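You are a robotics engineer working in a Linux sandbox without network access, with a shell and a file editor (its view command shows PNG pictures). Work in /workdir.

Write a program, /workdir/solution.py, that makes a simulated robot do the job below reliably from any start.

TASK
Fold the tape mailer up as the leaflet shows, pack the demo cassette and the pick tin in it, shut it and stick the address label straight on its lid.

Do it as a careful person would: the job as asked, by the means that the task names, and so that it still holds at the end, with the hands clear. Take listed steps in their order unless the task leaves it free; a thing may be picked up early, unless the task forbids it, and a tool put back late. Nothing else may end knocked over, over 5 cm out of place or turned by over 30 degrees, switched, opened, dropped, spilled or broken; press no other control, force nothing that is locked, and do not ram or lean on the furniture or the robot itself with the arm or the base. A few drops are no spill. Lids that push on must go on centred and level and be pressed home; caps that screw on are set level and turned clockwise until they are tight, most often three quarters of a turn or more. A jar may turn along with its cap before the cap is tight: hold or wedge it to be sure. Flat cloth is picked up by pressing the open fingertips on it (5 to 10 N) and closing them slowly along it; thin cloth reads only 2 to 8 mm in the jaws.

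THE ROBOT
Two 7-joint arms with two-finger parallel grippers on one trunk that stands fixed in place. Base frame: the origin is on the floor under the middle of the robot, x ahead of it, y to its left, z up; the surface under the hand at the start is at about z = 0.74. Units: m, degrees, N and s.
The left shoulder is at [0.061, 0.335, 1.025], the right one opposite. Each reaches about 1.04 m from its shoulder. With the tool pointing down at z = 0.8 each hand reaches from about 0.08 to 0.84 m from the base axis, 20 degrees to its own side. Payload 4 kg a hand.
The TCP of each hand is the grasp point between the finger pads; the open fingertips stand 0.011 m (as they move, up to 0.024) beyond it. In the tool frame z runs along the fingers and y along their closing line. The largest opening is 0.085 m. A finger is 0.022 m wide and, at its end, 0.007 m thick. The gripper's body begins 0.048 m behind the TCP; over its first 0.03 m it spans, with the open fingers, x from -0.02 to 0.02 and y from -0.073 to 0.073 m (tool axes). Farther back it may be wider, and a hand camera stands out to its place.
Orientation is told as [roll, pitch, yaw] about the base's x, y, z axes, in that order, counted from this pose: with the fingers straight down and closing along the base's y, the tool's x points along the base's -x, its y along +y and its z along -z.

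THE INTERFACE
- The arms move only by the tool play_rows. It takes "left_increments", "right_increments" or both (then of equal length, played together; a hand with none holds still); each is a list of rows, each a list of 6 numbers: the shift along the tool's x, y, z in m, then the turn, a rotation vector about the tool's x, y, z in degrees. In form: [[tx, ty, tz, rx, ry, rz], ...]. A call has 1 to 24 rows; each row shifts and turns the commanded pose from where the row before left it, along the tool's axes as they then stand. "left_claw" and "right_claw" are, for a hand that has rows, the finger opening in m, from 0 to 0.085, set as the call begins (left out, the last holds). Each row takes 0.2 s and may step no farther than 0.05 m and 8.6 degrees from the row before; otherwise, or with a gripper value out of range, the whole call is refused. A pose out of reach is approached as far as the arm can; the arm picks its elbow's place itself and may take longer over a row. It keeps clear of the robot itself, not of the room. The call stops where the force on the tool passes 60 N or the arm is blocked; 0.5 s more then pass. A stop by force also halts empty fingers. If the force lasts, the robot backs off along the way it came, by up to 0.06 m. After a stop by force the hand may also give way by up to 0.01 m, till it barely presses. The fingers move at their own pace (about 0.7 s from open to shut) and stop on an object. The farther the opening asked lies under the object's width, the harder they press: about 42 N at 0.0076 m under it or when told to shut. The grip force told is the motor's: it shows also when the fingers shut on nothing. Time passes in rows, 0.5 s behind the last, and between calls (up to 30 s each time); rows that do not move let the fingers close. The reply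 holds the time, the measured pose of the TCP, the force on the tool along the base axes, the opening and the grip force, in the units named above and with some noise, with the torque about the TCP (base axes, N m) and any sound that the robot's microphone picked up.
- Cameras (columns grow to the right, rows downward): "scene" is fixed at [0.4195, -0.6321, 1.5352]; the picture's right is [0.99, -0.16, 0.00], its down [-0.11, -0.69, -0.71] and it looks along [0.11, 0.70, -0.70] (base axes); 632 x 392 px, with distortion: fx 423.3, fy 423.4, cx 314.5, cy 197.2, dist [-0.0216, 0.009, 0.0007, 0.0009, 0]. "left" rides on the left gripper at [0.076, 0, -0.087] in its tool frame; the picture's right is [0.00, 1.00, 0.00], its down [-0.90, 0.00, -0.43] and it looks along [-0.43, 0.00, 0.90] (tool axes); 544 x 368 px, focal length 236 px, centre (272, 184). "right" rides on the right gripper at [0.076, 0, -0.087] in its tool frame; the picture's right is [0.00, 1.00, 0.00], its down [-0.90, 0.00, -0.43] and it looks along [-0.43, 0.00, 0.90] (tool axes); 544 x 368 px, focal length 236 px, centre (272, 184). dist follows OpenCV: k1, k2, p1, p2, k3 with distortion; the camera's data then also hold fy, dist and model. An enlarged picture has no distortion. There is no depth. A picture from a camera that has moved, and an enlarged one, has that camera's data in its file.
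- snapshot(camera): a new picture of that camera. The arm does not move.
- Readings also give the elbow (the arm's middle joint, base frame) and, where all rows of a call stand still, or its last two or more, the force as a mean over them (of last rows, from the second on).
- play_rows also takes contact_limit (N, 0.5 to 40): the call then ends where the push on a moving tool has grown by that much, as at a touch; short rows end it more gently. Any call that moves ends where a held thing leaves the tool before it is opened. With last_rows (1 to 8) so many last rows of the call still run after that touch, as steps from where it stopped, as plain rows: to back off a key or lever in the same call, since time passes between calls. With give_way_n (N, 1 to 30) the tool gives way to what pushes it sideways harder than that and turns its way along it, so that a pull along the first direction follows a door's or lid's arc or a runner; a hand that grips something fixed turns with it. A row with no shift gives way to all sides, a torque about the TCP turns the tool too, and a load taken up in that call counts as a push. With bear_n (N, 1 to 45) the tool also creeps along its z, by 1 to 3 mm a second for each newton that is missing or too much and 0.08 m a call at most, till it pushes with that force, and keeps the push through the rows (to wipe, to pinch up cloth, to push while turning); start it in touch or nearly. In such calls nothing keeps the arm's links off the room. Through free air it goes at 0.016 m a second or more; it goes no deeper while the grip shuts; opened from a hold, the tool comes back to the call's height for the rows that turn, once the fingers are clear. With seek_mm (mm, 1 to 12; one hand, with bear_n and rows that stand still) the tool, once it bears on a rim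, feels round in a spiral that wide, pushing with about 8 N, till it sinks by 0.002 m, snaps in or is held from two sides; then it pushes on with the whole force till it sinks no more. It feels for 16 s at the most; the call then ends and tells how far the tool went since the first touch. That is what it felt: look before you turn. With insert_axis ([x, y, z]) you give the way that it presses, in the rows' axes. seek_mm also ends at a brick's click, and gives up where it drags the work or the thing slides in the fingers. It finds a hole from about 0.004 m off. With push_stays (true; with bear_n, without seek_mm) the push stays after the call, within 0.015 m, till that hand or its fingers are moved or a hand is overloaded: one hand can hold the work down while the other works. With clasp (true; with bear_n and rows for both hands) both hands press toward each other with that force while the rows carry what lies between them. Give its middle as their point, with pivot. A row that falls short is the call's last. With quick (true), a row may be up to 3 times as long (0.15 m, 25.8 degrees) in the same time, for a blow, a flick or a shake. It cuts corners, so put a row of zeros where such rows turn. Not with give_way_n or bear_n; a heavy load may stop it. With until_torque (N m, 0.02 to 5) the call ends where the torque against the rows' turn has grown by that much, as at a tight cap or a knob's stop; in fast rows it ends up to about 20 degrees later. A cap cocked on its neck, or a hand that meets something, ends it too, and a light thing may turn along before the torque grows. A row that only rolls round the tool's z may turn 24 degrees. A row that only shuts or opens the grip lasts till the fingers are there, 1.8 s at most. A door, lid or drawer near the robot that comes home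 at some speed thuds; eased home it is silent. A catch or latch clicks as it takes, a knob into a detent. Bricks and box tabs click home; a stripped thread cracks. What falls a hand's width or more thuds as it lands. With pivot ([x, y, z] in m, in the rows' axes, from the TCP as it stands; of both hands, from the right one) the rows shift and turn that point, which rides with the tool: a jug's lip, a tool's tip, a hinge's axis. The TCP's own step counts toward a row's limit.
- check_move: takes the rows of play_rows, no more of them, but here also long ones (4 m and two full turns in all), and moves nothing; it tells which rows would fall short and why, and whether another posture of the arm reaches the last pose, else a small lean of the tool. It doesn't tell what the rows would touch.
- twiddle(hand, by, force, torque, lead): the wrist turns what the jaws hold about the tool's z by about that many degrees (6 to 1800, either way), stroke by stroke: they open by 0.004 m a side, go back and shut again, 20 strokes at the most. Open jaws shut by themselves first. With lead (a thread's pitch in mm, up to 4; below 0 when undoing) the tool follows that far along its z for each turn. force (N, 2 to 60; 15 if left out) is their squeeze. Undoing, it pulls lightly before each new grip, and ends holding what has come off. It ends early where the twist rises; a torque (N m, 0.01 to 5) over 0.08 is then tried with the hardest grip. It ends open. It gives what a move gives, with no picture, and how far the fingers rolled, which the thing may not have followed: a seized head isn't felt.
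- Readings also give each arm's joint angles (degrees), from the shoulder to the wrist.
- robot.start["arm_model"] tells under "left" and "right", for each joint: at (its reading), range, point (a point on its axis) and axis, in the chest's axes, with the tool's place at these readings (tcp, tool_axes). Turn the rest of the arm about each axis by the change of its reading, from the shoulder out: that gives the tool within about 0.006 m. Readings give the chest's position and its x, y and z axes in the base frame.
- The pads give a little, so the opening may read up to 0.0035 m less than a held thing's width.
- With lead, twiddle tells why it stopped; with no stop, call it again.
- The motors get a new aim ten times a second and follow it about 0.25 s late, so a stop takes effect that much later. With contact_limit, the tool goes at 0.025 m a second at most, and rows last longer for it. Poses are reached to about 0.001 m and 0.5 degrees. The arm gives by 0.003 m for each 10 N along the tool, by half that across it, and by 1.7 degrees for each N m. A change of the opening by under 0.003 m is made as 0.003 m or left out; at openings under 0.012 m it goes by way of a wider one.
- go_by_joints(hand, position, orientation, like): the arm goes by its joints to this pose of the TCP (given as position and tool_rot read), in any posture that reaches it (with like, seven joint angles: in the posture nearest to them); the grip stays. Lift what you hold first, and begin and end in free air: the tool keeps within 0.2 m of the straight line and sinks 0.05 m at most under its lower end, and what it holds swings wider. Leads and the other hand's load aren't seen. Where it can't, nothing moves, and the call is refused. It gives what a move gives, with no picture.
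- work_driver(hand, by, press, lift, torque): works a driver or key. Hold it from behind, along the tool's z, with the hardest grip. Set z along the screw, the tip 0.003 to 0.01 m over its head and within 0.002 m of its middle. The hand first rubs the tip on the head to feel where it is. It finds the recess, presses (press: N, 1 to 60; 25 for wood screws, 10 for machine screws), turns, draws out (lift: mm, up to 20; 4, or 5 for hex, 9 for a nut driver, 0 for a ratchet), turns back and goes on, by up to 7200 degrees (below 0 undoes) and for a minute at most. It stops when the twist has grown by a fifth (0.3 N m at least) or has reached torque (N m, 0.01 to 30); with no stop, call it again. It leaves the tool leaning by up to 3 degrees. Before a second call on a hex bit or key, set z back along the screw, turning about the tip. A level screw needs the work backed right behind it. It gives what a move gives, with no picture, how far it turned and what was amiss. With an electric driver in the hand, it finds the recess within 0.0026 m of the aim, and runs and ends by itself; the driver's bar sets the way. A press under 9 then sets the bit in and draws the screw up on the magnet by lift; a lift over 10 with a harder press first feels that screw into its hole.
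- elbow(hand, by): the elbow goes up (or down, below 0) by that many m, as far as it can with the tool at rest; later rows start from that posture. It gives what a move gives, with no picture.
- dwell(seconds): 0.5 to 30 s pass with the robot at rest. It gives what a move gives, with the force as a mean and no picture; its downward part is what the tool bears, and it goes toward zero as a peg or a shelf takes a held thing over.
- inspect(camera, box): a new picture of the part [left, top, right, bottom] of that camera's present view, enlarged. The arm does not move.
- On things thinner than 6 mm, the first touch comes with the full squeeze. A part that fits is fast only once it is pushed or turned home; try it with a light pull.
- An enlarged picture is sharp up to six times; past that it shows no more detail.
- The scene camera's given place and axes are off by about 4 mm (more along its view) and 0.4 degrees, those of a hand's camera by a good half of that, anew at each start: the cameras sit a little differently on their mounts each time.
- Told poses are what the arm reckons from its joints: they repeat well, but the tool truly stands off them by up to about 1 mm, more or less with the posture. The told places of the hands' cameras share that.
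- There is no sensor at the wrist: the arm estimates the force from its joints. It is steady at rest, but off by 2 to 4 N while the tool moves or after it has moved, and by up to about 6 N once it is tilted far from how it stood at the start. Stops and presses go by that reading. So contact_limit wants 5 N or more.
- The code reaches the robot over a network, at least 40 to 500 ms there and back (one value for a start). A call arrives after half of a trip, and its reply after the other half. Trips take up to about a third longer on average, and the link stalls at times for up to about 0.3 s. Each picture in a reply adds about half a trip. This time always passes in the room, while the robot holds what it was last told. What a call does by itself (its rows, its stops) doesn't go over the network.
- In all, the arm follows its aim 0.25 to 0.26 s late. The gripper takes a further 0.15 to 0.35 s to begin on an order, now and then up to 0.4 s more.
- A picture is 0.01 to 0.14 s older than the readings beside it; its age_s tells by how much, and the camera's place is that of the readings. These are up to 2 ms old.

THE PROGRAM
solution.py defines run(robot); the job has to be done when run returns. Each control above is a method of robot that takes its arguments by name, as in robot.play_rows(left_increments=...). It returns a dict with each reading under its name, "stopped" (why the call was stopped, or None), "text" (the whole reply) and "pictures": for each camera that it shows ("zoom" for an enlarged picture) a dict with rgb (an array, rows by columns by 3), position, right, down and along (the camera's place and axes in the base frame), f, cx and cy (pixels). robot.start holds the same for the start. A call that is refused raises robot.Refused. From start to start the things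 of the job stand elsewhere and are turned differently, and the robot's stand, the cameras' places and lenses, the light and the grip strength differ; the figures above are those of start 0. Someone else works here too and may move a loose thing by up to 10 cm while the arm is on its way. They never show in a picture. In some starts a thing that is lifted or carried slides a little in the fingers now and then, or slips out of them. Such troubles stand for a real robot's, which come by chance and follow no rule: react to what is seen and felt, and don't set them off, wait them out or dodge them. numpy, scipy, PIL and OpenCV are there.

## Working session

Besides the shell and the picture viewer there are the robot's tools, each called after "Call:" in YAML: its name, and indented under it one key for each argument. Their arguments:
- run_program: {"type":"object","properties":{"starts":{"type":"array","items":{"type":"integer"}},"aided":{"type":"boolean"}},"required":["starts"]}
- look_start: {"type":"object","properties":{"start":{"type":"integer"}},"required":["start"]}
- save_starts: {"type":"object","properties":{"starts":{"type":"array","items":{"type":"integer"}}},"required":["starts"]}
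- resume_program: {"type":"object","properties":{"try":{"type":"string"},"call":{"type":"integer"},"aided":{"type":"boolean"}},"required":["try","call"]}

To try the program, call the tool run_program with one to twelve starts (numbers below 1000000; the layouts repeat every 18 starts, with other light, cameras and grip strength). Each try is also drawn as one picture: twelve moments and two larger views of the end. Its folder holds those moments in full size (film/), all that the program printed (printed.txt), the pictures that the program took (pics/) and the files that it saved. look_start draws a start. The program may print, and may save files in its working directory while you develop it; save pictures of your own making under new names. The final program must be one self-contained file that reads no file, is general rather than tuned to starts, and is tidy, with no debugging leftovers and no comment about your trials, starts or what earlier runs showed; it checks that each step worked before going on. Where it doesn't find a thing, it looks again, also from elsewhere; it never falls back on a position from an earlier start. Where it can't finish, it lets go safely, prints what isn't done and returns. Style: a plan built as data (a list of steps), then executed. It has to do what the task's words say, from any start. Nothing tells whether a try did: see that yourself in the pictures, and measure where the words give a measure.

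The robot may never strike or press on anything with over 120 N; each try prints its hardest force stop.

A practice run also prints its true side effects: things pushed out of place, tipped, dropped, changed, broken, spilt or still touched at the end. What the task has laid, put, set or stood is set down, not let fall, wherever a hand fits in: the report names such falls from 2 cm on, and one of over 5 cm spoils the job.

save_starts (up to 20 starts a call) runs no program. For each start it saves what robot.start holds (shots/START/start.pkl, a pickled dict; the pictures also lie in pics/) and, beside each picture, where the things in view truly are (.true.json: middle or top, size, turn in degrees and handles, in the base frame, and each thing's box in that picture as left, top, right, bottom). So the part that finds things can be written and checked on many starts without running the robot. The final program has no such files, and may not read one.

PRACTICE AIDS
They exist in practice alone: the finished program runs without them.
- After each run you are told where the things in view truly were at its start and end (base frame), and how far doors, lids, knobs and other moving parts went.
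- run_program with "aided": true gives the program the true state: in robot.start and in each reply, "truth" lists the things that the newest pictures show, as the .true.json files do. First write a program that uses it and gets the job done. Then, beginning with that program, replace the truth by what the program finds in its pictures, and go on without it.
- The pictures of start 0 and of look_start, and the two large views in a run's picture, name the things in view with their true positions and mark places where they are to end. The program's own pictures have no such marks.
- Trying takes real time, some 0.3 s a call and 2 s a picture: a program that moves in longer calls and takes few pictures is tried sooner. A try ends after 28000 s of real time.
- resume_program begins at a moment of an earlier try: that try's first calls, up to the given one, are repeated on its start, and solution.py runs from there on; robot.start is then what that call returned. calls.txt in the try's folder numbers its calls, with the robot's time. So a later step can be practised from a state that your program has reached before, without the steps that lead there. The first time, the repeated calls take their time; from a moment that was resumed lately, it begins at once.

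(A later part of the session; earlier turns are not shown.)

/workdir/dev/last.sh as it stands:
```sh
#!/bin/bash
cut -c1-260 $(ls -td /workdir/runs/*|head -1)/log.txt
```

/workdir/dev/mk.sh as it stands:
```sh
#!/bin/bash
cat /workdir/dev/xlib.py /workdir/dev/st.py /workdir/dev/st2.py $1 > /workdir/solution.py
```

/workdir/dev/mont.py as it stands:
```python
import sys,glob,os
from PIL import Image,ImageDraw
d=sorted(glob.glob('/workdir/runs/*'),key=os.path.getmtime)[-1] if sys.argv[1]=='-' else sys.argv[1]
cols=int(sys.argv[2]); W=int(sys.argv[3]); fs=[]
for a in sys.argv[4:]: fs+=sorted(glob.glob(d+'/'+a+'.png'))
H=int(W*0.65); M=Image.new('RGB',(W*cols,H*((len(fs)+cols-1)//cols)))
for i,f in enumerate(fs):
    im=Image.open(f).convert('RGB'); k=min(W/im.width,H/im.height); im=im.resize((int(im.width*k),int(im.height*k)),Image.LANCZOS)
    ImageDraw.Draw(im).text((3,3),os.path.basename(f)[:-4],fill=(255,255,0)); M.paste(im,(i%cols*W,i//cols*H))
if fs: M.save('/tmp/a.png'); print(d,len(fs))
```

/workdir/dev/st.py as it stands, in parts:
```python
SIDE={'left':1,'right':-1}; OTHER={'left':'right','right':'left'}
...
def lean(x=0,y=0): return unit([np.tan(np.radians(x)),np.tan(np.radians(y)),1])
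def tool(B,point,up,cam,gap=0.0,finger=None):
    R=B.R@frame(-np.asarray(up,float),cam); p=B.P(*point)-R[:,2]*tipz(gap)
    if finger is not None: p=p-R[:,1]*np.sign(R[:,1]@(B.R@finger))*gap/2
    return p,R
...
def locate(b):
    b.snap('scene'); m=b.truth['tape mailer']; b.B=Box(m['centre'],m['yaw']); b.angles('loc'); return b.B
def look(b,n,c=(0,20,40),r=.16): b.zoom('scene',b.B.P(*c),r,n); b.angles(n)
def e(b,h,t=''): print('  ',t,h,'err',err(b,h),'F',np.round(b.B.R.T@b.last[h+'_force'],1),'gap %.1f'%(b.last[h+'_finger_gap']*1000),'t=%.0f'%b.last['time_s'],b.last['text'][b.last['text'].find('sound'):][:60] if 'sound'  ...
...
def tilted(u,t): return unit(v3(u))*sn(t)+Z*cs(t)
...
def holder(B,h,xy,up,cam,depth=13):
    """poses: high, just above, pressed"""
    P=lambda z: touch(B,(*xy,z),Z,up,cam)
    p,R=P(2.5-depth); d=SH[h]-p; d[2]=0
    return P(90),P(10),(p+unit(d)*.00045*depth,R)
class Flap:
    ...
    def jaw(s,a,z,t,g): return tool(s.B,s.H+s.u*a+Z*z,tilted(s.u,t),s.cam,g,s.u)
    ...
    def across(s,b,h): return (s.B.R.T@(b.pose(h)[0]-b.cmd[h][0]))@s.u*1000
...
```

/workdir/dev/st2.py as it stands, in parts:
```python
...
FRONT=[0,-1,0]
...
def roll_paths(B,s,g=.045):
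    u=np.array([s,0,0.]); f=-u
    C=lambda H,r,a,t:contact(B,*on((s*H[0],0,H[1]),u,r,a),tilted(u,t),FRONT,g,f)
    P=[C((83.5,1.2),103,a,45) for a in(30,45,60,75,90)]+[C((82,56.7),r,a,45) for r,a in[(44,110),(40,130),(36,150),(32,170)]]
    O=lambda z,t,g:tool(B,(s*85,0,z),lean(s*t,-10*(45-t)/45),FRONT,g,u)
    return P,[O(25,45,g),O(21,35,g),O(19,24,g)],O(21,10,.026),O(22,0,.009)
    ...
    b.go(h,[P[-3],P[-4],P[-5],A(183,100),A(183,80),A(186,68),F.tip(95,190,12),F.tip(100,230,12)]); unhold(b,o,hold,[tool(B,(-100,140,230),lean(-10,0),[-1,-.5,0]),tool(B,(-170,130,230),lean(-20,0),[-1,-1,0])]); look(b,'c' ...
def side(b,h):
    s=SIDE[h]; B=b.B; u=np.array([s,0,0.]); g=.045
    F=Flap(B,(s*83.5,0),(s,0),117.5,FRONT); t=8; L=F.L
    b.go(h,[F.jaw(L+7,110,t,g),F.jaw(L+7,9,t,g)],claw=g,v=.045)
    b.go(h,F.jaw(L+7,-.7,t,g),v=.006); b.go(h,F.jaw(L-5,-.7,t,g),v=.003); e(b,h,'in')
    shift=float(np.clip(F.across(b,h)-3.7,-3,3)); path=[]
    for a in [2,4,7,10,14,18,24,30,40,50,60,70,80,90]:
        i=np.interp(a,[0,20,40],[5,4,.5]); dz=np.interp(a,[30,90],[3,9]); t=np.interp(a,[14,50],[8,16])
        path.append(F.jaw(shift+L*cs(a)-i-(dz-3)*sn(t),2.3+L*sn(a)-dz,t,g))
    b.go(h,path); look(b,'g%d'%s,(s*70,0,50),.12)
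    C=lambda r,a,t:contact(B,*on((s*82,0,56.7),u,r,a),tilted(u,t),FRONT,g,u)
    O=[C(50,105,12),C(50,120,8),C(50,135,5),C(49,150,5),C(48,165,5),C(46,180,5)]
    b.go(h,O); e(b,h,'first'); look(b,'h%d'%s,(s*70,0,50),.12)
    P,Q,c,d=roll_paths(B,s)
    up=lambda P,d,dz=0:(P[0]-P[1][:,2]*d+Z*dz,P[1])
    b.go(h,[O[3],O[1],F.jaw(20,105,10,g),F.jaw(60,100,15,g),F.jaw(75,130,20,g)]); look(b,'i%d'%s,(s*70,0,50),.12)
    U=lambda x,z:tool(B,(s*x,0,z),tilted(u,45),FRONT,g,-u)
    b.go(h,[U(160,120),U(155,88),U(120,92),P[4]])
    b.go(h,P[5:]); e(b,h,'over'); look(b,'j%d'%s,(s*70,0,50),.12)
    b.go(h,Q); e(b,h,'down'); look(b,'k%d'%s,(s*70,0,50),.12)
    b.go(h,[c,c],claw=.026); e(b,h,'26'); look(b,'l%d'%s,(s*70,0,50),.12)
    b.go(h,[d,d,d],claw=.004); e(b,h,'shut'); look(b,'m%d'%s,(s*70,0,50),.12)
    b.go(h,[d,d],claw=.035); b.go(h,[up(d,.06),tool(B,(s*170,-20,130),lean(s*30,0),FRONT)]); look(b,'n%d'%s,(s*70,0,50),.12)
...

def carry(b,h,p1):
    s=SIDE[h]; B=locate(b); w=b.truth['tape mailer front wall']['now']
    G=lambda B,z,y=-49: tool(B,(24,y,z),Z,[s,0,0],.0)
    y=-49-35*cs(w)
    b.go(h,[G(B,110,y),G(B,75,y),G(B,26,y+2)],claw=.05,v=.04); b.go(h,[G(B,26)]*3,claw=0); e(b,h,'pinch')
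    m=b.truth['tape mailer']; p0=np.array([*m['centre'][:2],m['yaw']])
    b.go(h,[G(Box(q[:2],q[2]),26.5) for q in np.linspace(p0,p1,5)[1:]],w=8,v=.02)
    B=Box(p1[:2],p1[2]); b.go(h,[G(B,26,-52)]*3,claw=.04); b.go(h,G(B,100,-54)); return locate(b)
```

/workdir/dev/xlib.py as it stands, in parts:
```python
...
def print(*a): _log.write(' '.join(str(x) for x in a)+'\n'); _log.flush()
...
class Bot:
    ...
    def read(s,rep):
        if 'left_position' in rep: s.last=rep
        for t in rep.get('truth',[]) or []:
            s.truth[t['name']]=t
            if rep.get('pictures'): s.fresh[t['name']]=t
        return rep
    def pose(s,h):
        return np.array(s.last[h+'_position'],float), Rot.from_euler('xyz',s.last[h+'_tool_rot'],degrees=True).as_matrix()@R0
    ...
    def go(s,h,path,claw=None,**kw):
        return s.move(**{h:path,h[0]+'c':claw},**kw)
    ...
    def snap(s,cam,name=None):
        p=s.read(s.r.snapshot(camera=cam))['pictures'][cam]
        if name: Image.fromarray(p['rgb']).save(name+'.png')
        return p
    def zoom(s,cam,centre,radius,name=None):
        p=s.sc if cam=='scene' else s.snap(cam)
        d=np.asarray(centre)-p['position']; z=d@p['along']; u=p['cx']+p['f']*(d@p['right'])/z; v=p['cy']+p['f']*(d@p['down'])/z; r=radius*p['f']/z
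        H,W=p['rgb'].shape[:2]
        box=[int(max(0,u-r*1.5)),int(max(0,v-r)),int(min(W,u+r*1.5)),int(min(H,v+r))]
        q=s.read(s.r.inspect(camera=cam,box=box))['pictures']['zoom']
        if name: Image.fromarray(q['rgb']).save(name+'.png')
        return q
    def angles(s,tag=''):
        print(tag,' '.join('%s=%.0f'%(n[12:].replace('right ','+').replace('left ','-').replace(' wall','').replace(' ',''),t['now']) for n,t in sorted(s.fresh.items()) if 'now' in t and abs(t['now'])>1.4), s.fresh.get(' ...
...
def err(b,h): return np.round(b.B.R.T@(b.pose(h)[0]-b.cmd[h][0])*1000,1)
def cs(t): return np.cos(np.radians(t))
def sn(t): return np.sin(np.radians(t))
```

View /tmp/a.png

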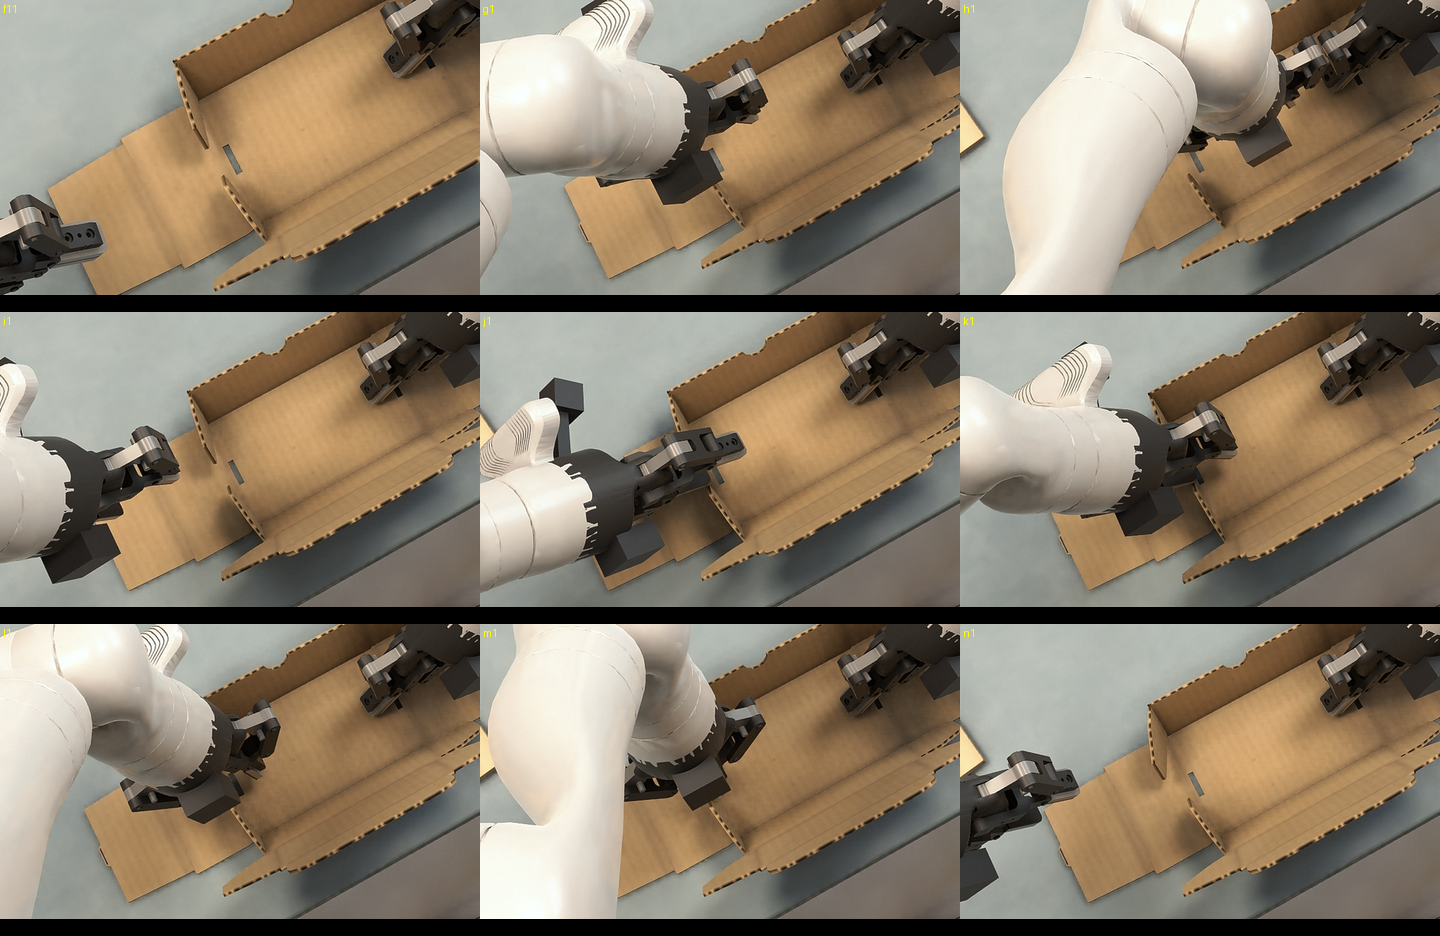

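```bash
cd /workdir/dev; sed -n 60,70p ../runs/026_start9/calls.txt; cat > e20.py <<'E'
def run(robot):
    b=Bot(robot); B=locate(b); h='left'; s=1; g=.045; t=8
    b.cmd['right']=holder(B,'right',(-52,-8),lean(-35,-5),FRONT)[2]
    for y,L in((0,117.5),(-27,114.5)):
        F=Flap(B,(s*83.5,y),(s,0),L,FRONT)
        b.go(h,[F.jaw(L+7,60,t,g),F.jaw(L+7,7,t,g)],claw=g,v=.045)
        b.go(h,F.jaw(L+7,-1.5,t,g),v=.006); e(b,h,'down'); z=-1.5+err(b,h)[2]; print('table',z)
        for d in (5,2,0,-2,-4,-6):
            b.go(h,F.jaw(L+d,z+.4,t,g),v=.003); e(b,h,'d=%d'%d)
        for a in (1,2,4,8):
            b.go(h,F.jaw(L*cs(a)-6,z+.4+L*sn(a),t,g)); e(b,h,'a=%d'%a)
        b.snap('left','l%d'%y); b.angles()
        b.go(h,[F.jaw(L+8,20,t,g),F.jaw(L+8,60,t,g)])
E
./mk.sh e20.py
```

```text
60 110.2 s inspect
61 112.5 s play_rows
62 112.7 s inspect
63 115.3 s play_rows
64 116.4 s play_rows
65 117.9 s play_rows
66 121.4 s play_rows
67 121.6 s inspect
68 123.9 s play_rows
69 124.1 s inspect
70 126.7 s play_rows
```

Call:
resume_program:
  try: "026_start9"
  call: 61
  aided: true

```text
start 9: the program ran to its end; ended at 142 s after 30 calls; force stops 0; side effects: post box is still touched; picture: runs/027_start9/film.png
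truly, at the start (base frame, m): tape mailer middle [0.494, 0.085, 0.741], turned 153.0 degrees; demo cassette middle [0.575, 0.369, 0.786], turned 9.0 degrees; tape mailer inside top [0.492, 0.082, 0.743], turned 153.0 degrees; pick tin middle [0.587, 0.3, 0.76], turned 9.0 degrees; address label middle [0.46, -0.27, 0.816], turned -75.0 degrees; order board middle [0.58, 0.339, 0.751], turned 9.0 degrees; tape mailer right front ear middle [0.438, 0.198, 0.741], turned to -0.0 degrees (shut 90.0, open 0.0); tape mailer front wall middle [0.529, 0.153, 0.741], turned to 0.0 degrees (shut 90.0, open 0.0); tape mailer lid middle [0.426, -0.05, 0.741], turned to -0.0 degrees (shut 90.0, open 0.0); tape mailer left lid wing middle [0.507, -0.091, 0.741], turned to 0.0 degrees (shut 90.0, open 0.0); tape mailer tuck flap middle [0.393, -0.113, 0.741], turned to -0.0 degrees (shut 90.0, open 0.0); tape mailer left front ear middle [0.618, 0.107, 0.741], turned to -0.0 degrees (shut 90.0, open 0.0); label feeder middle [0.513, -0.256, 0.777], turned -75.0 degrees; tape mailer back wall middle [0.46, 0.017, 0.741], turned to -0.0 degrees (shut 90.0, open 0.0); tape mailer right outer wall middle [0.395, 0.136, 0.741], turned to -0.0 degrees (shut 90.0, open 0.0); tape mailer left back ear middle [0.55, -0.027, 0.741], turned to 0.0 degrees (shut 90.0, open 0.0)
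truly, at the end (base frame, m): tape mailer middle [0.42, 0.029, 0.741], turned 90.0 degrees; demo cassette middle [0.575, 0.369, 0.786], turned 9.0 degrees; tape mailer inside top [0.416, 0.029, 0.743], turned 90.0 degrees; pick tin middle [0.587, 0.3, 0.76], turned 9.0 degrees; address label middle [0.46, -0.27, 0.816], turned -75.0 degrees; tape mailer left outer wall middle [0.42, -0.082, 0.742], turned to 0.1 degrees (shut 90.0, open 0.0); tape mailer left front ear middle [0.479, -0.072, 0.766], turned to -0.5 degrees (shut 90.0, open 0.0); tape mailer left back ear middle [0.362, -0.072, 0.766], turned to -0.6 degrees (shut 90.0, open 0.0); tape mailer left wall top middle [0.42, -0.113, 0.742], turned to -0.0 degrees (shut 90.0, open 0.0); tape mailer front wall middle [0.48, 0.029, 0.767], turned to 67.9 degrees (shut 90.0, open 0.0); tape mailer right inner wall middle [0.421, 0.201, 0.742], turned to 0.6 degrees (shut 90.0, open 0.0); tape mailer back wall middle [0.361, 0.029, 0.767], turned to 68.3 degrees (shut 90.0, open 0.0); tape mailer right wall top middle [0.421, 0.171, 0.742], turned to 0.5 degrees (shut 90.0, open 0.0); tape mailer left inner wall middle [0.42, -0.143, 0.742], turned to -0.0 degrees (shut 90.0, open 0.0); tape mailer right outer wall middle [0.421, 0.14, 0.742], turned to 0.0 degrees (shut 90.0, open 0.0); tape mailer right front ear middle [0.46, 0.113, 0.773], turned to 79.4 degrees (shut 90.0, open 0.0)
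truly, parts that move: tape mailer right front ear turns from 90 (shut) to 0 (open) degrees: -0 at the start, -0.5 to 153 on the way, 79.4 at the end; tape mailer front wall turns from 90 (shut) to 0 (open) degrees: 0 at the start, 0 to 89.9 on the way, 67.9 at the end; tape mailer lid turns from 90 (shut) to 0 (open) degrees: -0 at the start, -0 to 9.6 on the way, 8.3 at the end; tape mailer left lid wing turns from 90 (shut) to 0 (open) degrees: 0 at the start, -0.4 to 0 on the way, -0.4 at the end; tape mailer tuck flap turns from 90 (shut) to 0 (open) degrees: -0 at the start, -0 to 1.3 on the way, 1.3 at the end; tape mailer left front ear turns from 90 (shut) to 0 (open) degrees: -0 at the start, -0.5 to -0 on the way, -0.5 at the end; tape mailer back wall turns from 90 (shut) to 0 (open) degrees: -0 at the start, -0 to 76.1 on the way, 68.3 at the end; tape mailer right outer wall turns from 90 (shut) to 0 (open) degrees: -0 at the start, -0 to 1.1 on the way, 0 at the end
```

```bash
cd /workdir/dev; ./last.sh; python3 mont.py - 2 544 'l*' 2>&1 | tail -1
```

```text
loc back=68 front=68 lid=8 [0.42, 0.03, 0.741] 90.0
   down left err [-0.6 -0.1  2.6] F [-0.4 -0.4  5.5] gap 45.6 t=116 
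table 1.1
   d=5 left err [-1.   0.  -0.1] F [-0.3 -0.4  0.6] gap 45.6 t=118 
   d=2 left err [-0.7  0.4 -0.1] F [-0.8 -0.3 -0.1] gap 45.6 t=118 
   d=0 left err [-0.3  0.1  0.2] F [ 0.2 -0.1 -0.2] gap 45.6 t=119 
   d=-2 left err [1.2 0.1 0.2] F [ 3.1 -0.7 -0.4] gap 46.1 t=120 
   d=-4 left err [2.7 0.2 0.2] F [ 5.8 -0.2 -0.6] gap 46.8 t=121 
   d=-6 left err [ 4.   0.2 -0. ] F [ 8.6  0.3 -0.5] gap 47.2 t=122 
   a=1 left err [3.8 0.4 0. ] F [8.5 0.1 0.1] gap 47.2 t=123 
   a=2 left err [ 3.7  0.3 -0. ] F [ 8.9  0.9 -0.3] gap 47.2 t=124 
   a=4 left err [3.1 0.4 0.2] F [ 8.2 -1.5  0.1] gap 46.8 t=125 
   a=8 left err [2.4 0.5 0.2] F [6.  0.8 0.3] gap 46.8 t=126 
 back=68 front=68 +backear=80 +frontear=79 +inner=8 +walltop=8 [0.42, 0.029, 0.741] 90.0
   down left err [-1.3  0.2  2.6] F [-0.6 -0.6  4.9] gap 45.6 t=130 
table 1.1
   d=5 left err [-0.9  0.1 -0.3] F [-1.1 -0.3  0. ] gap 45.6 t=131 
   d=2 left err [-0.8  0.7 -0.2] F [-0.1 -0.7  0. ] gap 45.6 t=132 
   d=0 left err [-1.1  0.6  0.2] F [-0.1 -0.5 -0.1] gap 45.6 t=133 
   d=-2 left err [ 0.5  0.5 -0.1] F [ 2.3  0.2 -0.3] gap 46.1 t=134 
   d=-4 left err [ 2.1  0.4 -0.1] F [ 5.4 -0.1 -0.3] gap 46.3 t=135 
   d=-6 left err [ 3.7  0.  -0.3] F [ 7.5  0.6 -0.3] gap 47.2 t=136 
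   a=1 left err [ 3.6 -0.1 -0.4] F [ 7.2 -0.1 -0.8] gap 46.8 t=137 
   a=2 left err [ 3.5 -0.1 -0.4] F [ 7.   0.1 -0.8] gap 46.8 t=138 
   a=4 left err [ 3.4  0.1 -0.4] F [ 6.3  0.5 -0.6] gap 46.8 t=139 
   a=8 left err [ 2.7 -0.1 -0.2] F [5.5 1.  1.6] gap 46.8 t=140 
 back=68 front=68 +frontear=79 +inner=8 +walltop=8 [0.42, 0.029, 0.741] 90.0
/workdir/runs/027_start9 2
```

View /tmp/a.png

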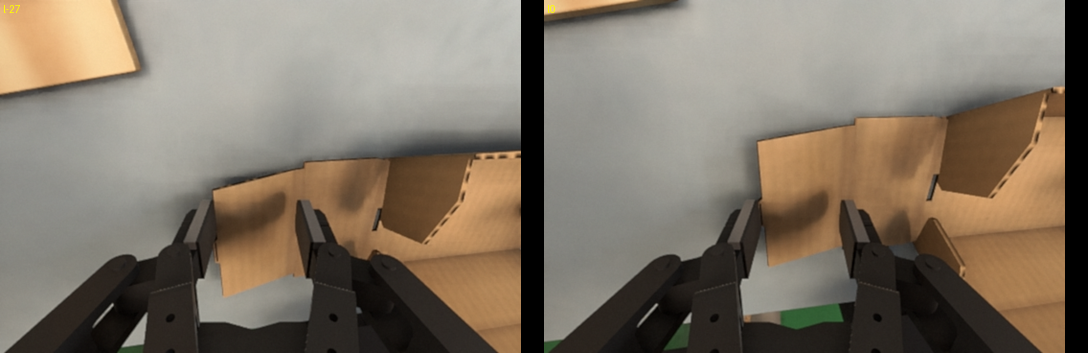

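```bash
cd /workdir/dev
python3 - <<'E'
s=open('st2.py').read()
a=s.index("def side(b,h):"); z=s.index("def carry")
s=s[:a]+'''def side(b,h,lk=True):
    s=SIDE[h]; B=b.B; u=np.array([s,0,0.]); g=.045; y=-4
    LK=lambda n:look(b,n+str(s),(s*70,0,50),.12) if lk else None
    F=Flap(B,(s*83.5,y),(s,0),117.5,FRONT); t=8; L=F.L
    b.go(h,[F.jaw(L+7,90,t,g),F.jaw(L+7,9,t,g)],claw=g,v=.045)
    b.go(h,F.jaw(L+7,-.7,t,g),v=.006); b.go(h,F.jaw(L-6,-.3,t,g),v=.004); e(b,h,'in')
    shift=float(np.clip(F.across(b,h)-4.2,-3,3)); path=[]
    for r,q,i in [(0,4,6),(0,8,6),(0,14,5),(0,22,4),(2,30,3),(10,36,2),(20,41,2),(32,45,2),(44,48,2),(54,50,2)]:
        path.append(F.jaw(shift+58.5*cs(r)+59*cs(r+q)-i,2.3+58.5*sn(r)+59*sn(r+q)-3-2*r/50,t,g))
    b.go(h,path); LK('g')
    P,Q,c,d=roll_paths(B,s)
    up=lambda P,d,dz=0:(P[0]-P[1][:,2]*d+Z*dz,P[1])
    U=lambda x,z,t:tool(B,(s*x,y,z),tilted(u,t),FRONT,g,-u)
    b.go(h,[F.jaw(60,85,t,g),F.jaw(105,75,t,g),F.jaw(115,105,t,g),U(205,105,10),U(203,45,12)]); LK('h')
    b.go(h,[U(83.5+97*cs(a)+10,97*sn(a),np.interp(a,[30,90],[14,42])) for a in(30,42,54,66,78,90,100)]); LK('i')
    b.go(h,P[6:]); e(b,h,'over'); LK('j')
    b.go(h,Q); e(b,h,'down'); LK('k')
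    b.go(h,[c,c],claw=.026); e(b,h,'26'); LK('l')
    b.go(h,[d,d,d],claw=.004); e(b,h,'shut'); LK('m')
    b.go(h,[d,d],claw=.035); b.go(h,[up(d,.06),tool(B,(s*170,-20,130),lean(s*30,0),FRONT)]); LK('n')
'''+s[z:]
s=s.replace("tilted(u,t),FRONT,g,f)\n    P=","tilted(u,t),FRONT,g,f)\n    P=")
open('st2.py','w').write(s)
E
cat > e21.py <<'E'
def run(robot):
    b=Bot(robot); B=locate(b); b.cmd['right']=holder(B,'right',(-52,-8),lean(-35,-5),FRONT)[2]
    side(b,'left')
E
./mk.sh e21.py
```

```text
(no output)
```

Call:
resume_program:
  try: "026_start9"
  call: 61
  aided: true

```text
start 9: the program ran to its end; ended at 139 s after 22 calls; force stops 0; side effects: post box is still touched; picture: runs/028_start9/film.png
truly, at the start (base frame, m): tape mailer middle [0.494, 0.085, 0.741], turned 153.0 degrees; demo cassette middle [0.575, 0.369, 0.786], turned 9.0 degrees; tape mailer inside top [0.492, 0.082, 0.743], turned 153.0 degrees; pick tin middle [0.587, 0.3, 0.76], turned 9.0 degrees; address label middle [0.46, -0.27, 0.816], turned -75.0 degrees; order board middle [0.58, 0.339, 0.751], turned 9.0 degrees; tape mailer right front ear middle [0.438, 0.198, 0.741], turned to -0.0 degrees (shut 90.0, open 0.0); tape mailer front wall middle [0.529, 0.153, 0.741], turned to 0.0 degrees (shut 90.0, open 0.0); tape mailer lid middle [0.426, -0.05, 0.741], turned to -0.0 degrees (shut 90.0, open 0.0); tape mailer left lid wing middle [0.507, -0.091, 0.741], turned to 0.0 degrees (shut 90.0, open 0.0); tape mailer tuck flap middle [0.393, -0.113, 0.741], turned to -0.0 degrees (shut 90.0, open 0.0); tape mailer left front ear middle [0.618, 0.107, 0.741], turned to -0.0 degrees (shut 90.0, open 0.0); label feeder middle [0.513, -0.256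, 0.777], turned -75.0 degrees; tape mailer back wall middle [0.46, 0.017, 0.741], turned to -0.0 degrees (shut 90.0, open 0.0); tape mailer right outer wall middle [0.395, 0.136, 0.741], turned to -0.0 degrees (shut 90.0, open 0.0); tape mailer left back ear middle [0.55, -0.027, 0.741], turned to 0.0 degrees (shut 90.0, open 0.0)
truly, at the end (base frame, m): tape mailer middle [0.42, 0.029, 0.741], turned 90.0 degrees; demo cassette middle [0.575, 0.369, 0.786], turned 9.0 degrees; tape mailer inside top [0.416, 0.029, 0.743], turned 90.0 degrees; pick tin middle [0.587, 0.3, 0.76], turned 9.0 degrees; address label middle [0.46, -0.27, 0.816], turned -75.0 degrees; tape mailer left outer wall middle [0.421, -0.082, 0.742], turned to 0.1 degrees (shut 90.0, open 0.0); tape mailer left front ear middle [0.479, -0.072, 0.766], turned to -0.5 degrees (shut 90.0, open 0.0); tape mailer left back ear middle [0.362, -0.072, 0.766], turned to -0.6 degrees (shut 90.0, open 0.0); tape mailer left wall top middle [0.421, -0.113, 0.742], turned to -0.0 degrees (shut 90.0, open 0.0); tape mailer front wall middle [0.479, 0.03, 0.767], turned to 69.2 degrees (shut 90.0, open 0.0); tape mailer back wall middle [0.361, 0.029, 0.767], turned to 67.9 degrees (shut 90.0, open 0.0); tape mailer left inner wall middle [0.421, -0.143, 0.742], turned to -0.0 degrees (shut 90.0, open 0.0); tape mailer left lid wing middle [0.339, -0.063, 0.839], turned to -0.4 degrees (shut 90.0, open 0.0); tape mailer lid middle [0.339, 0.029, 0.839], turned to 8.3 degrees (shut 90.0, open 0.0); tape mailer right lid wing middle [0.339, 0.121, 0.839], turned to 0.8 degrees (shut 90.0, open 0.0); tape mailer right inner wall middle [0.42, 0.201, 0.745], turned to 1.0 degrees (shut 90.0, open 0.0)
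truly, parts that move: tape mailer right front ear turns from 90 (shut) to 0 (open) degrees: -0 at the start, -0 to 87.4 on the way, 71.1 at the end; tape mailer front wall turns from 90 (shut) to 0 (open) degrees: 0 at the start, 0 to 69.2 on the way, 69.2 at the end; tape mailer lid turns from 90 (shut) to 0 (open) degrees: -0 at the start, -0 to 8.3 on the way, 8.3 at the end; tape mailer left lid wing turns from 90 (shut) to 0 (open) degrees: 0 at the start, -0.4 to 0 on the way, -0.4 at the end; tape mailer tuck flap turns from 90 (shut) to 0 (open) degrees: -0 at the start, -0 to -0 on the way, -0 at the end; tape mailer left front ear turns from 90 (shut) to 0 (open) degrees: -0 at the start, -0.5 to -0 on the way, -0.5 at the end; tape mailer back wall turns from 90 (shut) to 0 (open) degrees: -0 at the start, -0 to 68.4 on the way, 67.9 at the end; tape mailer right outer wall turns from 90 (shut) to 0 (open) degrees: -0 at the start, -0 to 0.1 on the way, 0 at the end
```

```bash
cd /workdir/dev; ./last.sh; python3 mont.py - 4 400 '[g-n]1' 2>&1 | tail -1
```

```text
loc back=68 front=68 lid=8 [0.42, 0.03, 0.741] 90.0
   in left err [ 4.3 -0.1  1.2] F [ 8.5 -0.7  4.7] gap 47.2 t=118 
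g1 back=68 front=68 +backear=80 +frontear=79 [0.42, 0.029, 0.741] 90.0
h1 back=68 front=68 lid=8 +walltop=6 [0.42, 0.029, 0.741] 90.0
i1 back=68 front=68 +backear=80 +frontear=79 +walltop=6 [0.42, 0.029, 0.741] 90.0
   over left err [-0.7  0.8 -0.1] F [0.3 0.5 0.2] gap 45.2 t=128 
j1 back=68 front=68 +backear=80 +frontear=79 +walltop=6 [0.42, 0.029, 0.741] 90.0
   down left err [-0.1  1.1  0.5] F [0.4 0.7 3.2] gap 47.6 t=130 
k1 back=68 front=69 +backear=87 +frontear=87 +walltop=6 [0.42, 0.029, 0.741] 90.0
   26 left err [0.4 1.3 0.6] F [-0.4  1.   2.8] gap 28.4 t=132 
l1 back=68 front=69 +backear=85 +frontear=84 +walltop=6 [0.42, 0.029, 0.741] 90.0
   shut left err [0.3 0.5 0.1] F [-0.7 -0.2 -0.6] gap 4.3 t=134 
m1 back=68 front=69 +backear=80 +frontear=71 +walltop=6 [0.42, 0.029, 0.741] 90.0
n1 back=68 front=69 lid=8 [0.42, 0.029, 0.741] 90.0
/workdir/runs/028_start9 8
```

View /tmp/a.png

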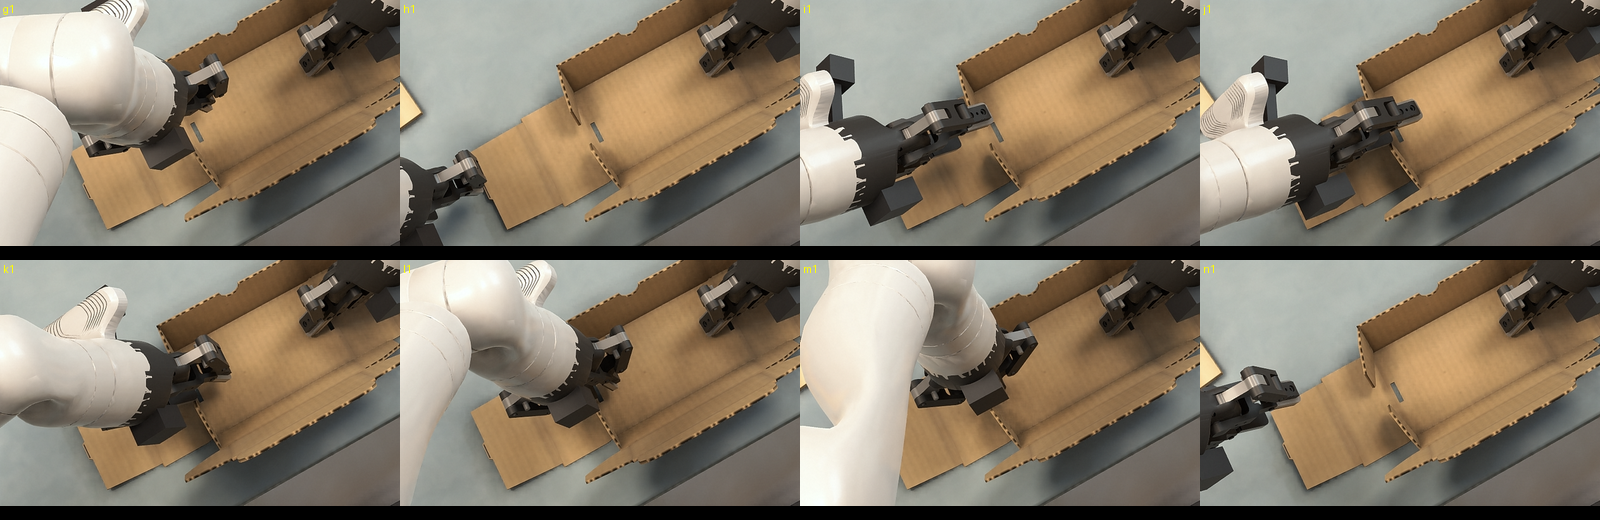

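```bash
cd /workdir/dev; cat > e20.py <<'E'
def run(robot):
    b=Bot(robot); B=locate(b); h='left'; s=1; g=.045; t=8; y=-26; L=114.5
    b.cmd['right']=holder(B,'right',(-52,-8),lean(-35,-5),FRONT)[2]
    F=Flap(B,(s*83.5,y),(s,0),L,FRONT)
    b.go(h,[F.jaw(L+7,60,t,g),F.jaw(L+7,7,t,g)],claw=g,v=.045)
    b.go(h,F.jaw(L+7,-.7,t,g),v=.006); b.go(h,F.jaw(L-6,-.5,t,g),v=.004); e(b,h,'in')
    J=lambda r,q,i:F.jaw(57*cs(r)+57.5*cs(r+q)-i,57*sn(r)+57.5*sn(r+q)-1,t,g)
    for k,seg in enumerate([[(0,4,6),(0,8,6),(0,14,6),(0,22,6)],[(0,30,6)],[(0,38,6),(0,45,6)],[(0,52,6),(0,60,6)],[(7,61,6),(15,62,6)],[(22,63,6),(30,64,6)]]):
        b.go(h,[J(*x) for x in seg]); e(b,h,str(seg[-1])); b.zoom('left',b.pose(h)[0]+b.pose(h)[1][:,2]*.02,.05,'l%d'%k); b.angles()
E
./mk.sh e20.py
```

```text
(no output)
```

Call:
resume_program:
  try: "026_start9"
  call: 61
  aided: true

```text
start 9: the program ran to its end; ended at 129 s after 23 calls; force stops 0; side effects: post box is still touched; picture: runs/029_start9/film.png
truly, at the start (base frame, m): tape mailer middle [0.494, 0.085, 0.741], turned 153.0 degrees; demo cassette middle [0.575, 0.369, 0.786], turned 9.0 degrees; tape mailer inside top [0.492, 0.082, 0.743], turned 153.0 degrees; pick tin middle [0.587, 0.3, 0.76], turned 9.0 degrees; address label middle [0.46, -0.27, 0.816], turned -75.0 degrees; order board middle [0.58, 0.339, 0.751], turned 9.0 degrees; tape mailer right front ear middle [0.438, 0.198, 0.741], turned to -0.0 degrees (shut 90.0, open 0.0); tape mailer front wall middle [0.529, 0.153, 0.741], turned to 0.0 degrees (shut 90.0, open 0.0); tape mailer lid middle [0.426, -0.05, 0.741], turned to -0.0 degrees (shut 90.0, open 0.0); tape mailer left lid wing middle [0.507, -0.091,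 0.741], turned to 0.0 degrees (shut 90.0, open 0.0); tape mailer tuck flap middle [0.393, -0.113, 0.741], turned to -0.0 degrees (shut 90.0, open 0.0); tape mailer left front ear middle [0.618, 0.107, 0.741], turned to -0.0 degrees (shut 90.0, open 0.0); label feeder middle [0.513, -0.256, 0.777], turned -75.0 degrees; tape mailer back wall middle [0.46, 0.017, 0.741], turned to -0.0 degrees (shut 90.0, open 0.0); tape mailer right outer wall middle [0.395, 0.136, 0.741], turned to -0.0 degrees (shut 90.0, open 0.0); tape mailer left back ear middle [0.55, -0.027, 0.741], turned to 0.0 degrees (shut 90.0, open 0.0)
truly, at the end (base frame, m): tape mailer middle [0.42, 0.029, 0.741], turned 90.0 degrees; demo cassette middle [0.575, 0.369, 0.786], turned 9.0 degrees; tape mailer inside top [0.416, 0.029, 0.743], turned 90.0 degrees; address label middle [0.46, -0.27, 0.816], turned -75.0 degrees; tape mailer left outer wall middle [0.42, -0.082, 0.742], turned to 0.1 degrees (shut 90.0, open 0.0); tape mailer left front ear middle [0.479, -0.072, 0.766], turned to -0.5 degrees (shut 90.0, open 0.0); tape mailer left back ear middle [0.362, -0.072, 0.766], turned to -0.6 degrees (shut 90.0, open 0.0); tape mailer left wall top middle [0.42, -0.113, 0.742], turned to -0.0 degrees (shut 90.0, open 0.0); tape mailer right front ear middle [0.46, 0.113, 0.773], turned to 79.4 degrees (shut 90.0, open 0.0); tape mailer front wall middle [0.48, 0.029, 0.767], turned to 67.9 degrees (shut 90.0, open 0.0); tape mailer back wall middle [0.361, 0.029, 0.767], turned to 68.3 degrees (shut 90.0, open 0.0); tape mailer right back ear middle [0.381, 0.113, 0.773], turned to 80.5 degrees (shut 90.0, open 0.0); tape mailer left inner wall middle [0.42, -0.143, 0.742], turned to -0.0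 degrees (shut 90.0, open 0.0); tape mailer right lid wing middle [0.34, 0.121, 0.839], turned to 0.8 degrees (shut 90.0, open 0.0); tape mailer right outer wall middle [0.42, 0.14, 0.742], turned to 0.1 degrees (shut 90.0, open 0.0); tape mailer left lid wing middle [0.34, -0.063, 0.839], turned to -0.4 degrees (shut 90.0, open 0.0)
truly, parts that move: tape mailer right front ear turns from 90 (shut) to 0 (open) degrees: -0 at the start, -0 to 79.4 on the way, 79.4 at the end; tape mailer front wall turns from 90 (shut) to 0 (open) degrees: 0 at the start, 0 to 67.9 on the way, 67.9 at the end; tape mailer lid turns from 90 (shut) to 0 (open) degrees: -0 at the start, -0 to 8.3 on the way, 8.3 at the end; tape mailer left lid wing turns from 90 (shut) to 0 (open) degrees: 0 at the start, -0.4 to 0 on the way, -0.4 at the end; tape mailer tuck flap turns from 90 (shut) to 0 (open) degrees: -0 at the start, -0 to -0 on the way, -0 at the end; tape mailer left front ear turns from 90 (shut) to 0 (open) degrees: -0 at the start, -0.5 to -0 on the way, -0.5 at the end; tape mailer back wall turns from 90 (shut) to 0 (open) degrees: -0 at the start, -0 to 68.3 on the way, 68.3 at the end; tape mailer right outer wall turns from 90 (shut) to 0 (open) degrees: -0 at the start, -0.1 to 0.1 on the way, 0.1 at the end
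```

```bash
cd /workdir/dev; ./last.sh; python3 mont.py - 3 400 'l*' 2>&1 | tail -1
```

```text
loc back=68 front=68 lid=8 [0.42, 0.03, 0.741] 90.0
   in left err [ 4.2 -0.4  1.3] F [ 8.3 -0.5  2.1] gap 47.2 t=118 
   (0, 22, 6) left err [ 3.9  0.  -0.2] F [ 8.1 -0.1  2.3] gap 47.2 t=119 
 back=68 front=68 +frontear=79 +inner=11 +walltop=10 [0.42, 0.029, 0.741] 90.0
   (0, 30, 6) left err [ 4.  -0.1  0.9] F [7.9 0.7 1.7] gap 47.2 t=121 
 back=68 front=68 +frontear=79 +inner=15 +walltop=15 [0.42, 0.029, 0.741] 90.0
   (0, 45, 6) left err [ 2.9 -0.2  1.3] F [7.2 1.1 5.1] gap 46.8 t=123 
 back=68 front=68 +backear=80 +frontear=79 +inner=34 +walltop=13 [0.42, 0.029, 0.741] 90.0
   (0, 60, 6) left err [1. 0. 2.] F [ 3.6 -0.5  3.7] gap 46.3 t=125 
 back=68 front=68 +backear=80 +frontear=79 +inner=56 +walltop=11 [0.42, 0.029, 0.741] 90.0
   (15, 62, 6) left err [-0.6  0.3  0.3] F [-1.1  0.6 -1.2] gap 45.6 t=127 
 back=68 front=68 +backear=80 +frontear=79 +inner=26 [0.42, 0.029, 0.741] 90.0
   (30, 64, 6) left err [-0.8  0.2  0.9] F [ 0.1  0.5 -0.9] gap 45.6 t=129 
 back=68 front=68 +backear=80 +frontear=79 [0.42, 0.029, 0.741] 90.0
/workdir/runs/029_start9 6
```

View /tmp/a.png

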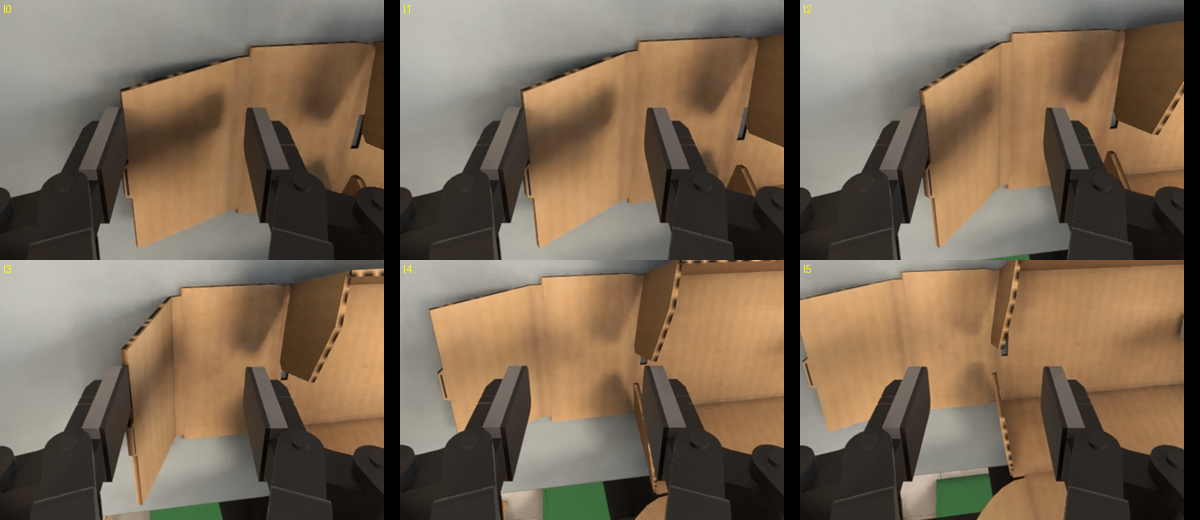

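```bash
cd /workdir/dev
python3 - <<'E'
s=open('st2.py').read()
a=s.index("    F=Flap(B,(s*83.5,y),(s,0),117.5,FRONT)"); z=s.index("    b.go(h,P[6:])")
s=s[:a]+'''    y=-24; g1=.03; t=10; L=114.5; F=Flap(B,(s*83.5,y),(s,0),L,FRONT)
    b.go(h,[F.jaw(L+7,80,t,g1),F.jaw(L+7,9,t,g1)],claw=g1,v=.045)
    b.go(h,F.jaw(L+7,-.7,t,g1),v=.006); b.go(h,F.jaw(L-6,-.5,t,g1),v=.004); e(b,h,'in')
    shift=float(np.clip(F.across(b,h)-4.2,-3,3))
    J=lambda q,i,dz=1:F.jaw(shift+57+57.5*cs(q)-i,57.5*sn(q)-dz,t,g1)
    b.go(h,[J(q,6) for q in(4,8,14,22,30,38,45)]+[J(52,6,2),J(60,5,5),J(70,3,10),J(80,1,21)]); LK('f')
    G=lambda r,p:tool(B,(s*(83.5+60*cs(r)+35*cs(p)),y,1.2+60*sn(r)+35*sn(p)),tilted(u,90-p),FRONT)
    b.go(h,[G(1,80)]*3,claw=0); e(b,h,'pinch')
    b.go(h,[G(r,80+r*.3) for r in range(10,81,10)]); e(b,h,'raised'); LK('g')
    P,Q,c,d=roll_paths(B,s)
    up=lambda P,d,dz=0:(P[0]-P[1][:,2]*d+Z*dz,P[1])
    U=lambda x,z,t:tool(B,(s*x,-2,z),tilted(u,t),FRONT,g,-u)
    b.go(h,[G(70,98),G(58,90),G(48,80),up(G(45,75),.04),U(170,115,15),U(168,68,22)],claw=g); LK('h')
    b.go(h,[U(83.5+95*cs(a)+10,95*sn(a),np.interp(a,[45,90],[22,42])) for a in(54,66,78,90,100)]); LK('i')
'''+s[z:]
open('st2.py','w').write(s)
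E
./mk.sh e21.py
```

```text
(no output)
```

Call:
resume_program:
  try: "026_start9"
  call: 61
  aided: true

```text
start 9: the program ran to its end; ended at 144 s after 25 calls; force stops 0; side effects: post box is still touched; picture: runs/030_start9/film.png
truly, at the start (base frame, m): tape mailer middle [0.494, 0.085, 0.741], turned 153.0 degrees; demo cassette middle [0.575, 0.369, 0.786], turned 9.0 degrees; tape mailer inside top [0.492, 0.082, 0.743], turned 153.0 degrees; pick tin middle [0.587, 0.3, 0.76], turned 9.0 degrees; address label middle [0.46, -0.27, 0.816], turned -75.0 degrees; order board middle [0.58, 0.339, 0.751], turned 9.0 degrees; tape mailer right front ear middle [0.438, 0.198, 0.741], turned to -0.0 degrees (shut 90.0, open 0.0); tape mailer front wall middle [0.529, 0.153, 0.741], turned to 0.0 degrees (shut 90.0, open 0.0); tape mailer lid middle [0.426, -0.05, 0.741], turned to -0.0 degrees (shut 90.0, open 0.0); tape mailer left lid wing middle [0.507, -0.091, 0.741], turned to 0.0 degrees (shut 90.0, open 0.0); tape mailer tuck flap middle [0.393, -0.113, 0.741], turned to -0.0 degrees (shut 90.0, open 0.0); tape mailer left front ear middle [0.618, 0.107, 0.741], turned to -0.0 degrees (shut 90.0, open 0.0); label feeder middle [0.513, -0.256, 0.777], turned -75.0 degrees; tape mailer back wall middle [0.46, 0.017, 0.741], turned to -0.0 degrees (shut 90.0, open 0.0); tape mailer right outer wall middle [0.395, 0.136, 0.741], turned to -0.0 degrees (shut 90.0, open 0.0); tape mailer left back ear middle [0.55, -0.027, 0.741], turned to 0.0 degrees (shut 90.0, open 0.0)
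truly, at the end (base frame, m): tape mailer middle [0.422, 0.035, 0.741], turned 89.0 degrees; demo cassette middle [0.575, 0.369, 0.786], turned 9.0 degrees; tape mailer inside top [0.418, 0.035, 0.743], turned 89.0 degrees; pick tin middle [0.587, 0.3, 0.76], turned 9.0 degrees; address label middle [0.46, -0.27, 0.816], turned -75.0 degrees; tape mailer left outer wall middle [0.421, -0.076, 0.742], turned to 0.8 degrees (shut 90.0, open 0.0); tape mailer left front ear middle [0.48, -0.067, 0.766], turned to -0.5 degrees (shut 90.0, open 0.0); tape mailer left back ear middle [0.362, -0.066, 0.766], turned to -0.6 degrees (shut 90.0, open 0.0); tape mailer left wall top middle [0.42, -0.107, 0.742], turned to -0.0 degrees (shut 90.0, open 0.0); tape mailer front wall middle [0.481, 0.034, 0.767], turned to 67.8 degrees (shut 90.0, open 0.0); tape mailer back wall middle [0.363, 0.035, 0.767], turned to 68.1 degrees (shut 90.0, open 0.0); tape mailer left inner wall middle [0.42, -0.137, 0.743], turned to -0.0 degrees (shut 90.0, open 0.0); tape mailer left lid wing middle [0.34, -0.056, 0.839], turned to -0.4 degrees (shut 90.0, open 0.0); tape mailer right inner wall middle [0.423, 0.134, 0.806], turned to 71.7 degrees (shut 90.0, open 0.0); tape mailer right wall top middle [0.423, 0.154, 0.787], turned to 21.5 degrees (shut 90.0, open 0.0); tape mailer lid middle [0.341, 0.035, 0.839], turned to 8.2 degrees (shut 90.0, open 0.0)
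truly, parts that move: tape mailer right front ear turns from 90 (shut) to 0 (open) degrees: -0 at the start, -0 to 97.7 on the way, 89.3 at the end; tape mailer front wall turns from 90 (shut) to 0 (open) degrees: 0 at the start, 0 to 67.9 on the way, 67.8 at the end; tape mailer lid turns from 90 (shut) to 0 (open) degrees: -0 at the start, -0 to 8.3 on the way, 8.2 at the end; tape mailer left lid wing turns from 90 (shut) to 0 (open) degrees: 0 at the start, -0.4 to 0 on the way, -0.4 at the end; tape mailer tuck flap turns from 90 (shut) to 0 (open) degrees: -0 at the start, -0 to -0 on the way, -0 at the end; tape mailer left front ear turns from 90 (shut) to 0 (open) degrees: -0 at the start, -0.5 to -0 on the way, -0.5 at the end; tape mailer back wall turns from 90 (shut) to 0 (open) degrees: -0 at the start, -0 to 68.3 on the way, 68.1 at the end; tape mailer right outer wall turns from 90 (shut) to 0 (open) degrees: -0 at the start, -0 to 93.2 on the way, 89.7 at the end
```

```bash
cd /workdir/dev; ./last.sh; python3 mont.py - 3 480 '[f-n]1' 2>&1 | tail -1
```

```text
loc back=68 front=68 lid=8 [0.42, 0.03, 0.741] 90.0
   in left err [ 4.5 -0.2  1.9] F [8.7 1.6 5.1] gap 31.6 t=118 
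f1 back=68 front=68 +backear=80 +frontear=79 +inner=80 +walltop=6 [0.42, 0.029, 0.741] 90.0
   pinch left err [0.3 0.8 0.3] F [ 1.9  0.4 -0.1] gap 2.8 t=123 
   raised left err [-0.3  0.5  0.5] F [ 0.1 -0.5 -3.3] gap 2.8 t=125 
g1 back=68 front=68 +backear=85 +frontear=85 +inner=24 +outer=80 [0.42, 0.029, 0.742] 90.0
h1 back=68 front=68 +inner=38 +outer=38 [0.42, 0.029, 0.741] 90.0
i1 front=68 +backear=80 +frontear=80 +inner=58 +outer=69 +walltop=4 [0.42, 0.029, 0.741] 90.0
   over left err [-0.2  0.5  0.9] F [ 1.5 -0.7  1.9] gap 45.2 t=132 
j1 front=68 +backear=98 +frontear=98 +inner=78 +outer=93 +walltop=8 [0.42, 0.029, 0.741] 90.0
   down left err [-0.5  0.7  0.7] F [0.3 0.9 0.2] gap 45.2 t=134 
k1 back=68 front=68 +backear=89 +frontear=89 +inner=115 +outer=89 +walltop=10 [0.42, 0.029, 0.741] 90.0
   26 left err [-1.5  1.3  0.9] F [-2.8  0.9  1.4] gap 28.8 t=136 
l1 back=68 front=68 +backear=90 +frontear=90 +inner=131 +outer=90 +walltop=16 [0.42, 0.03, 0.741] 90.0
TEXT stopped in row 3 (left hand): the held thing left the tool; the commanded pose is now the measured one
STOP stopped in row 3 (left hand): the held thing left the tool; the commanded p
   shut left err [0. 0. 0.] F [-1.  -0.1  0. ] gap 16.8 t=139 
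m1 back=68 front=68 +backear=90 +frontear=90 +inner=124 +outer=90 +walltop=43 [0.42, 0.03, 0.742] 90.0
n1 back=68 front=68 lid=8 +inner=72 +walltop=22 [0.422, 0.035, 0.741] 89.0
/workdir/runs/030_start9 9
```

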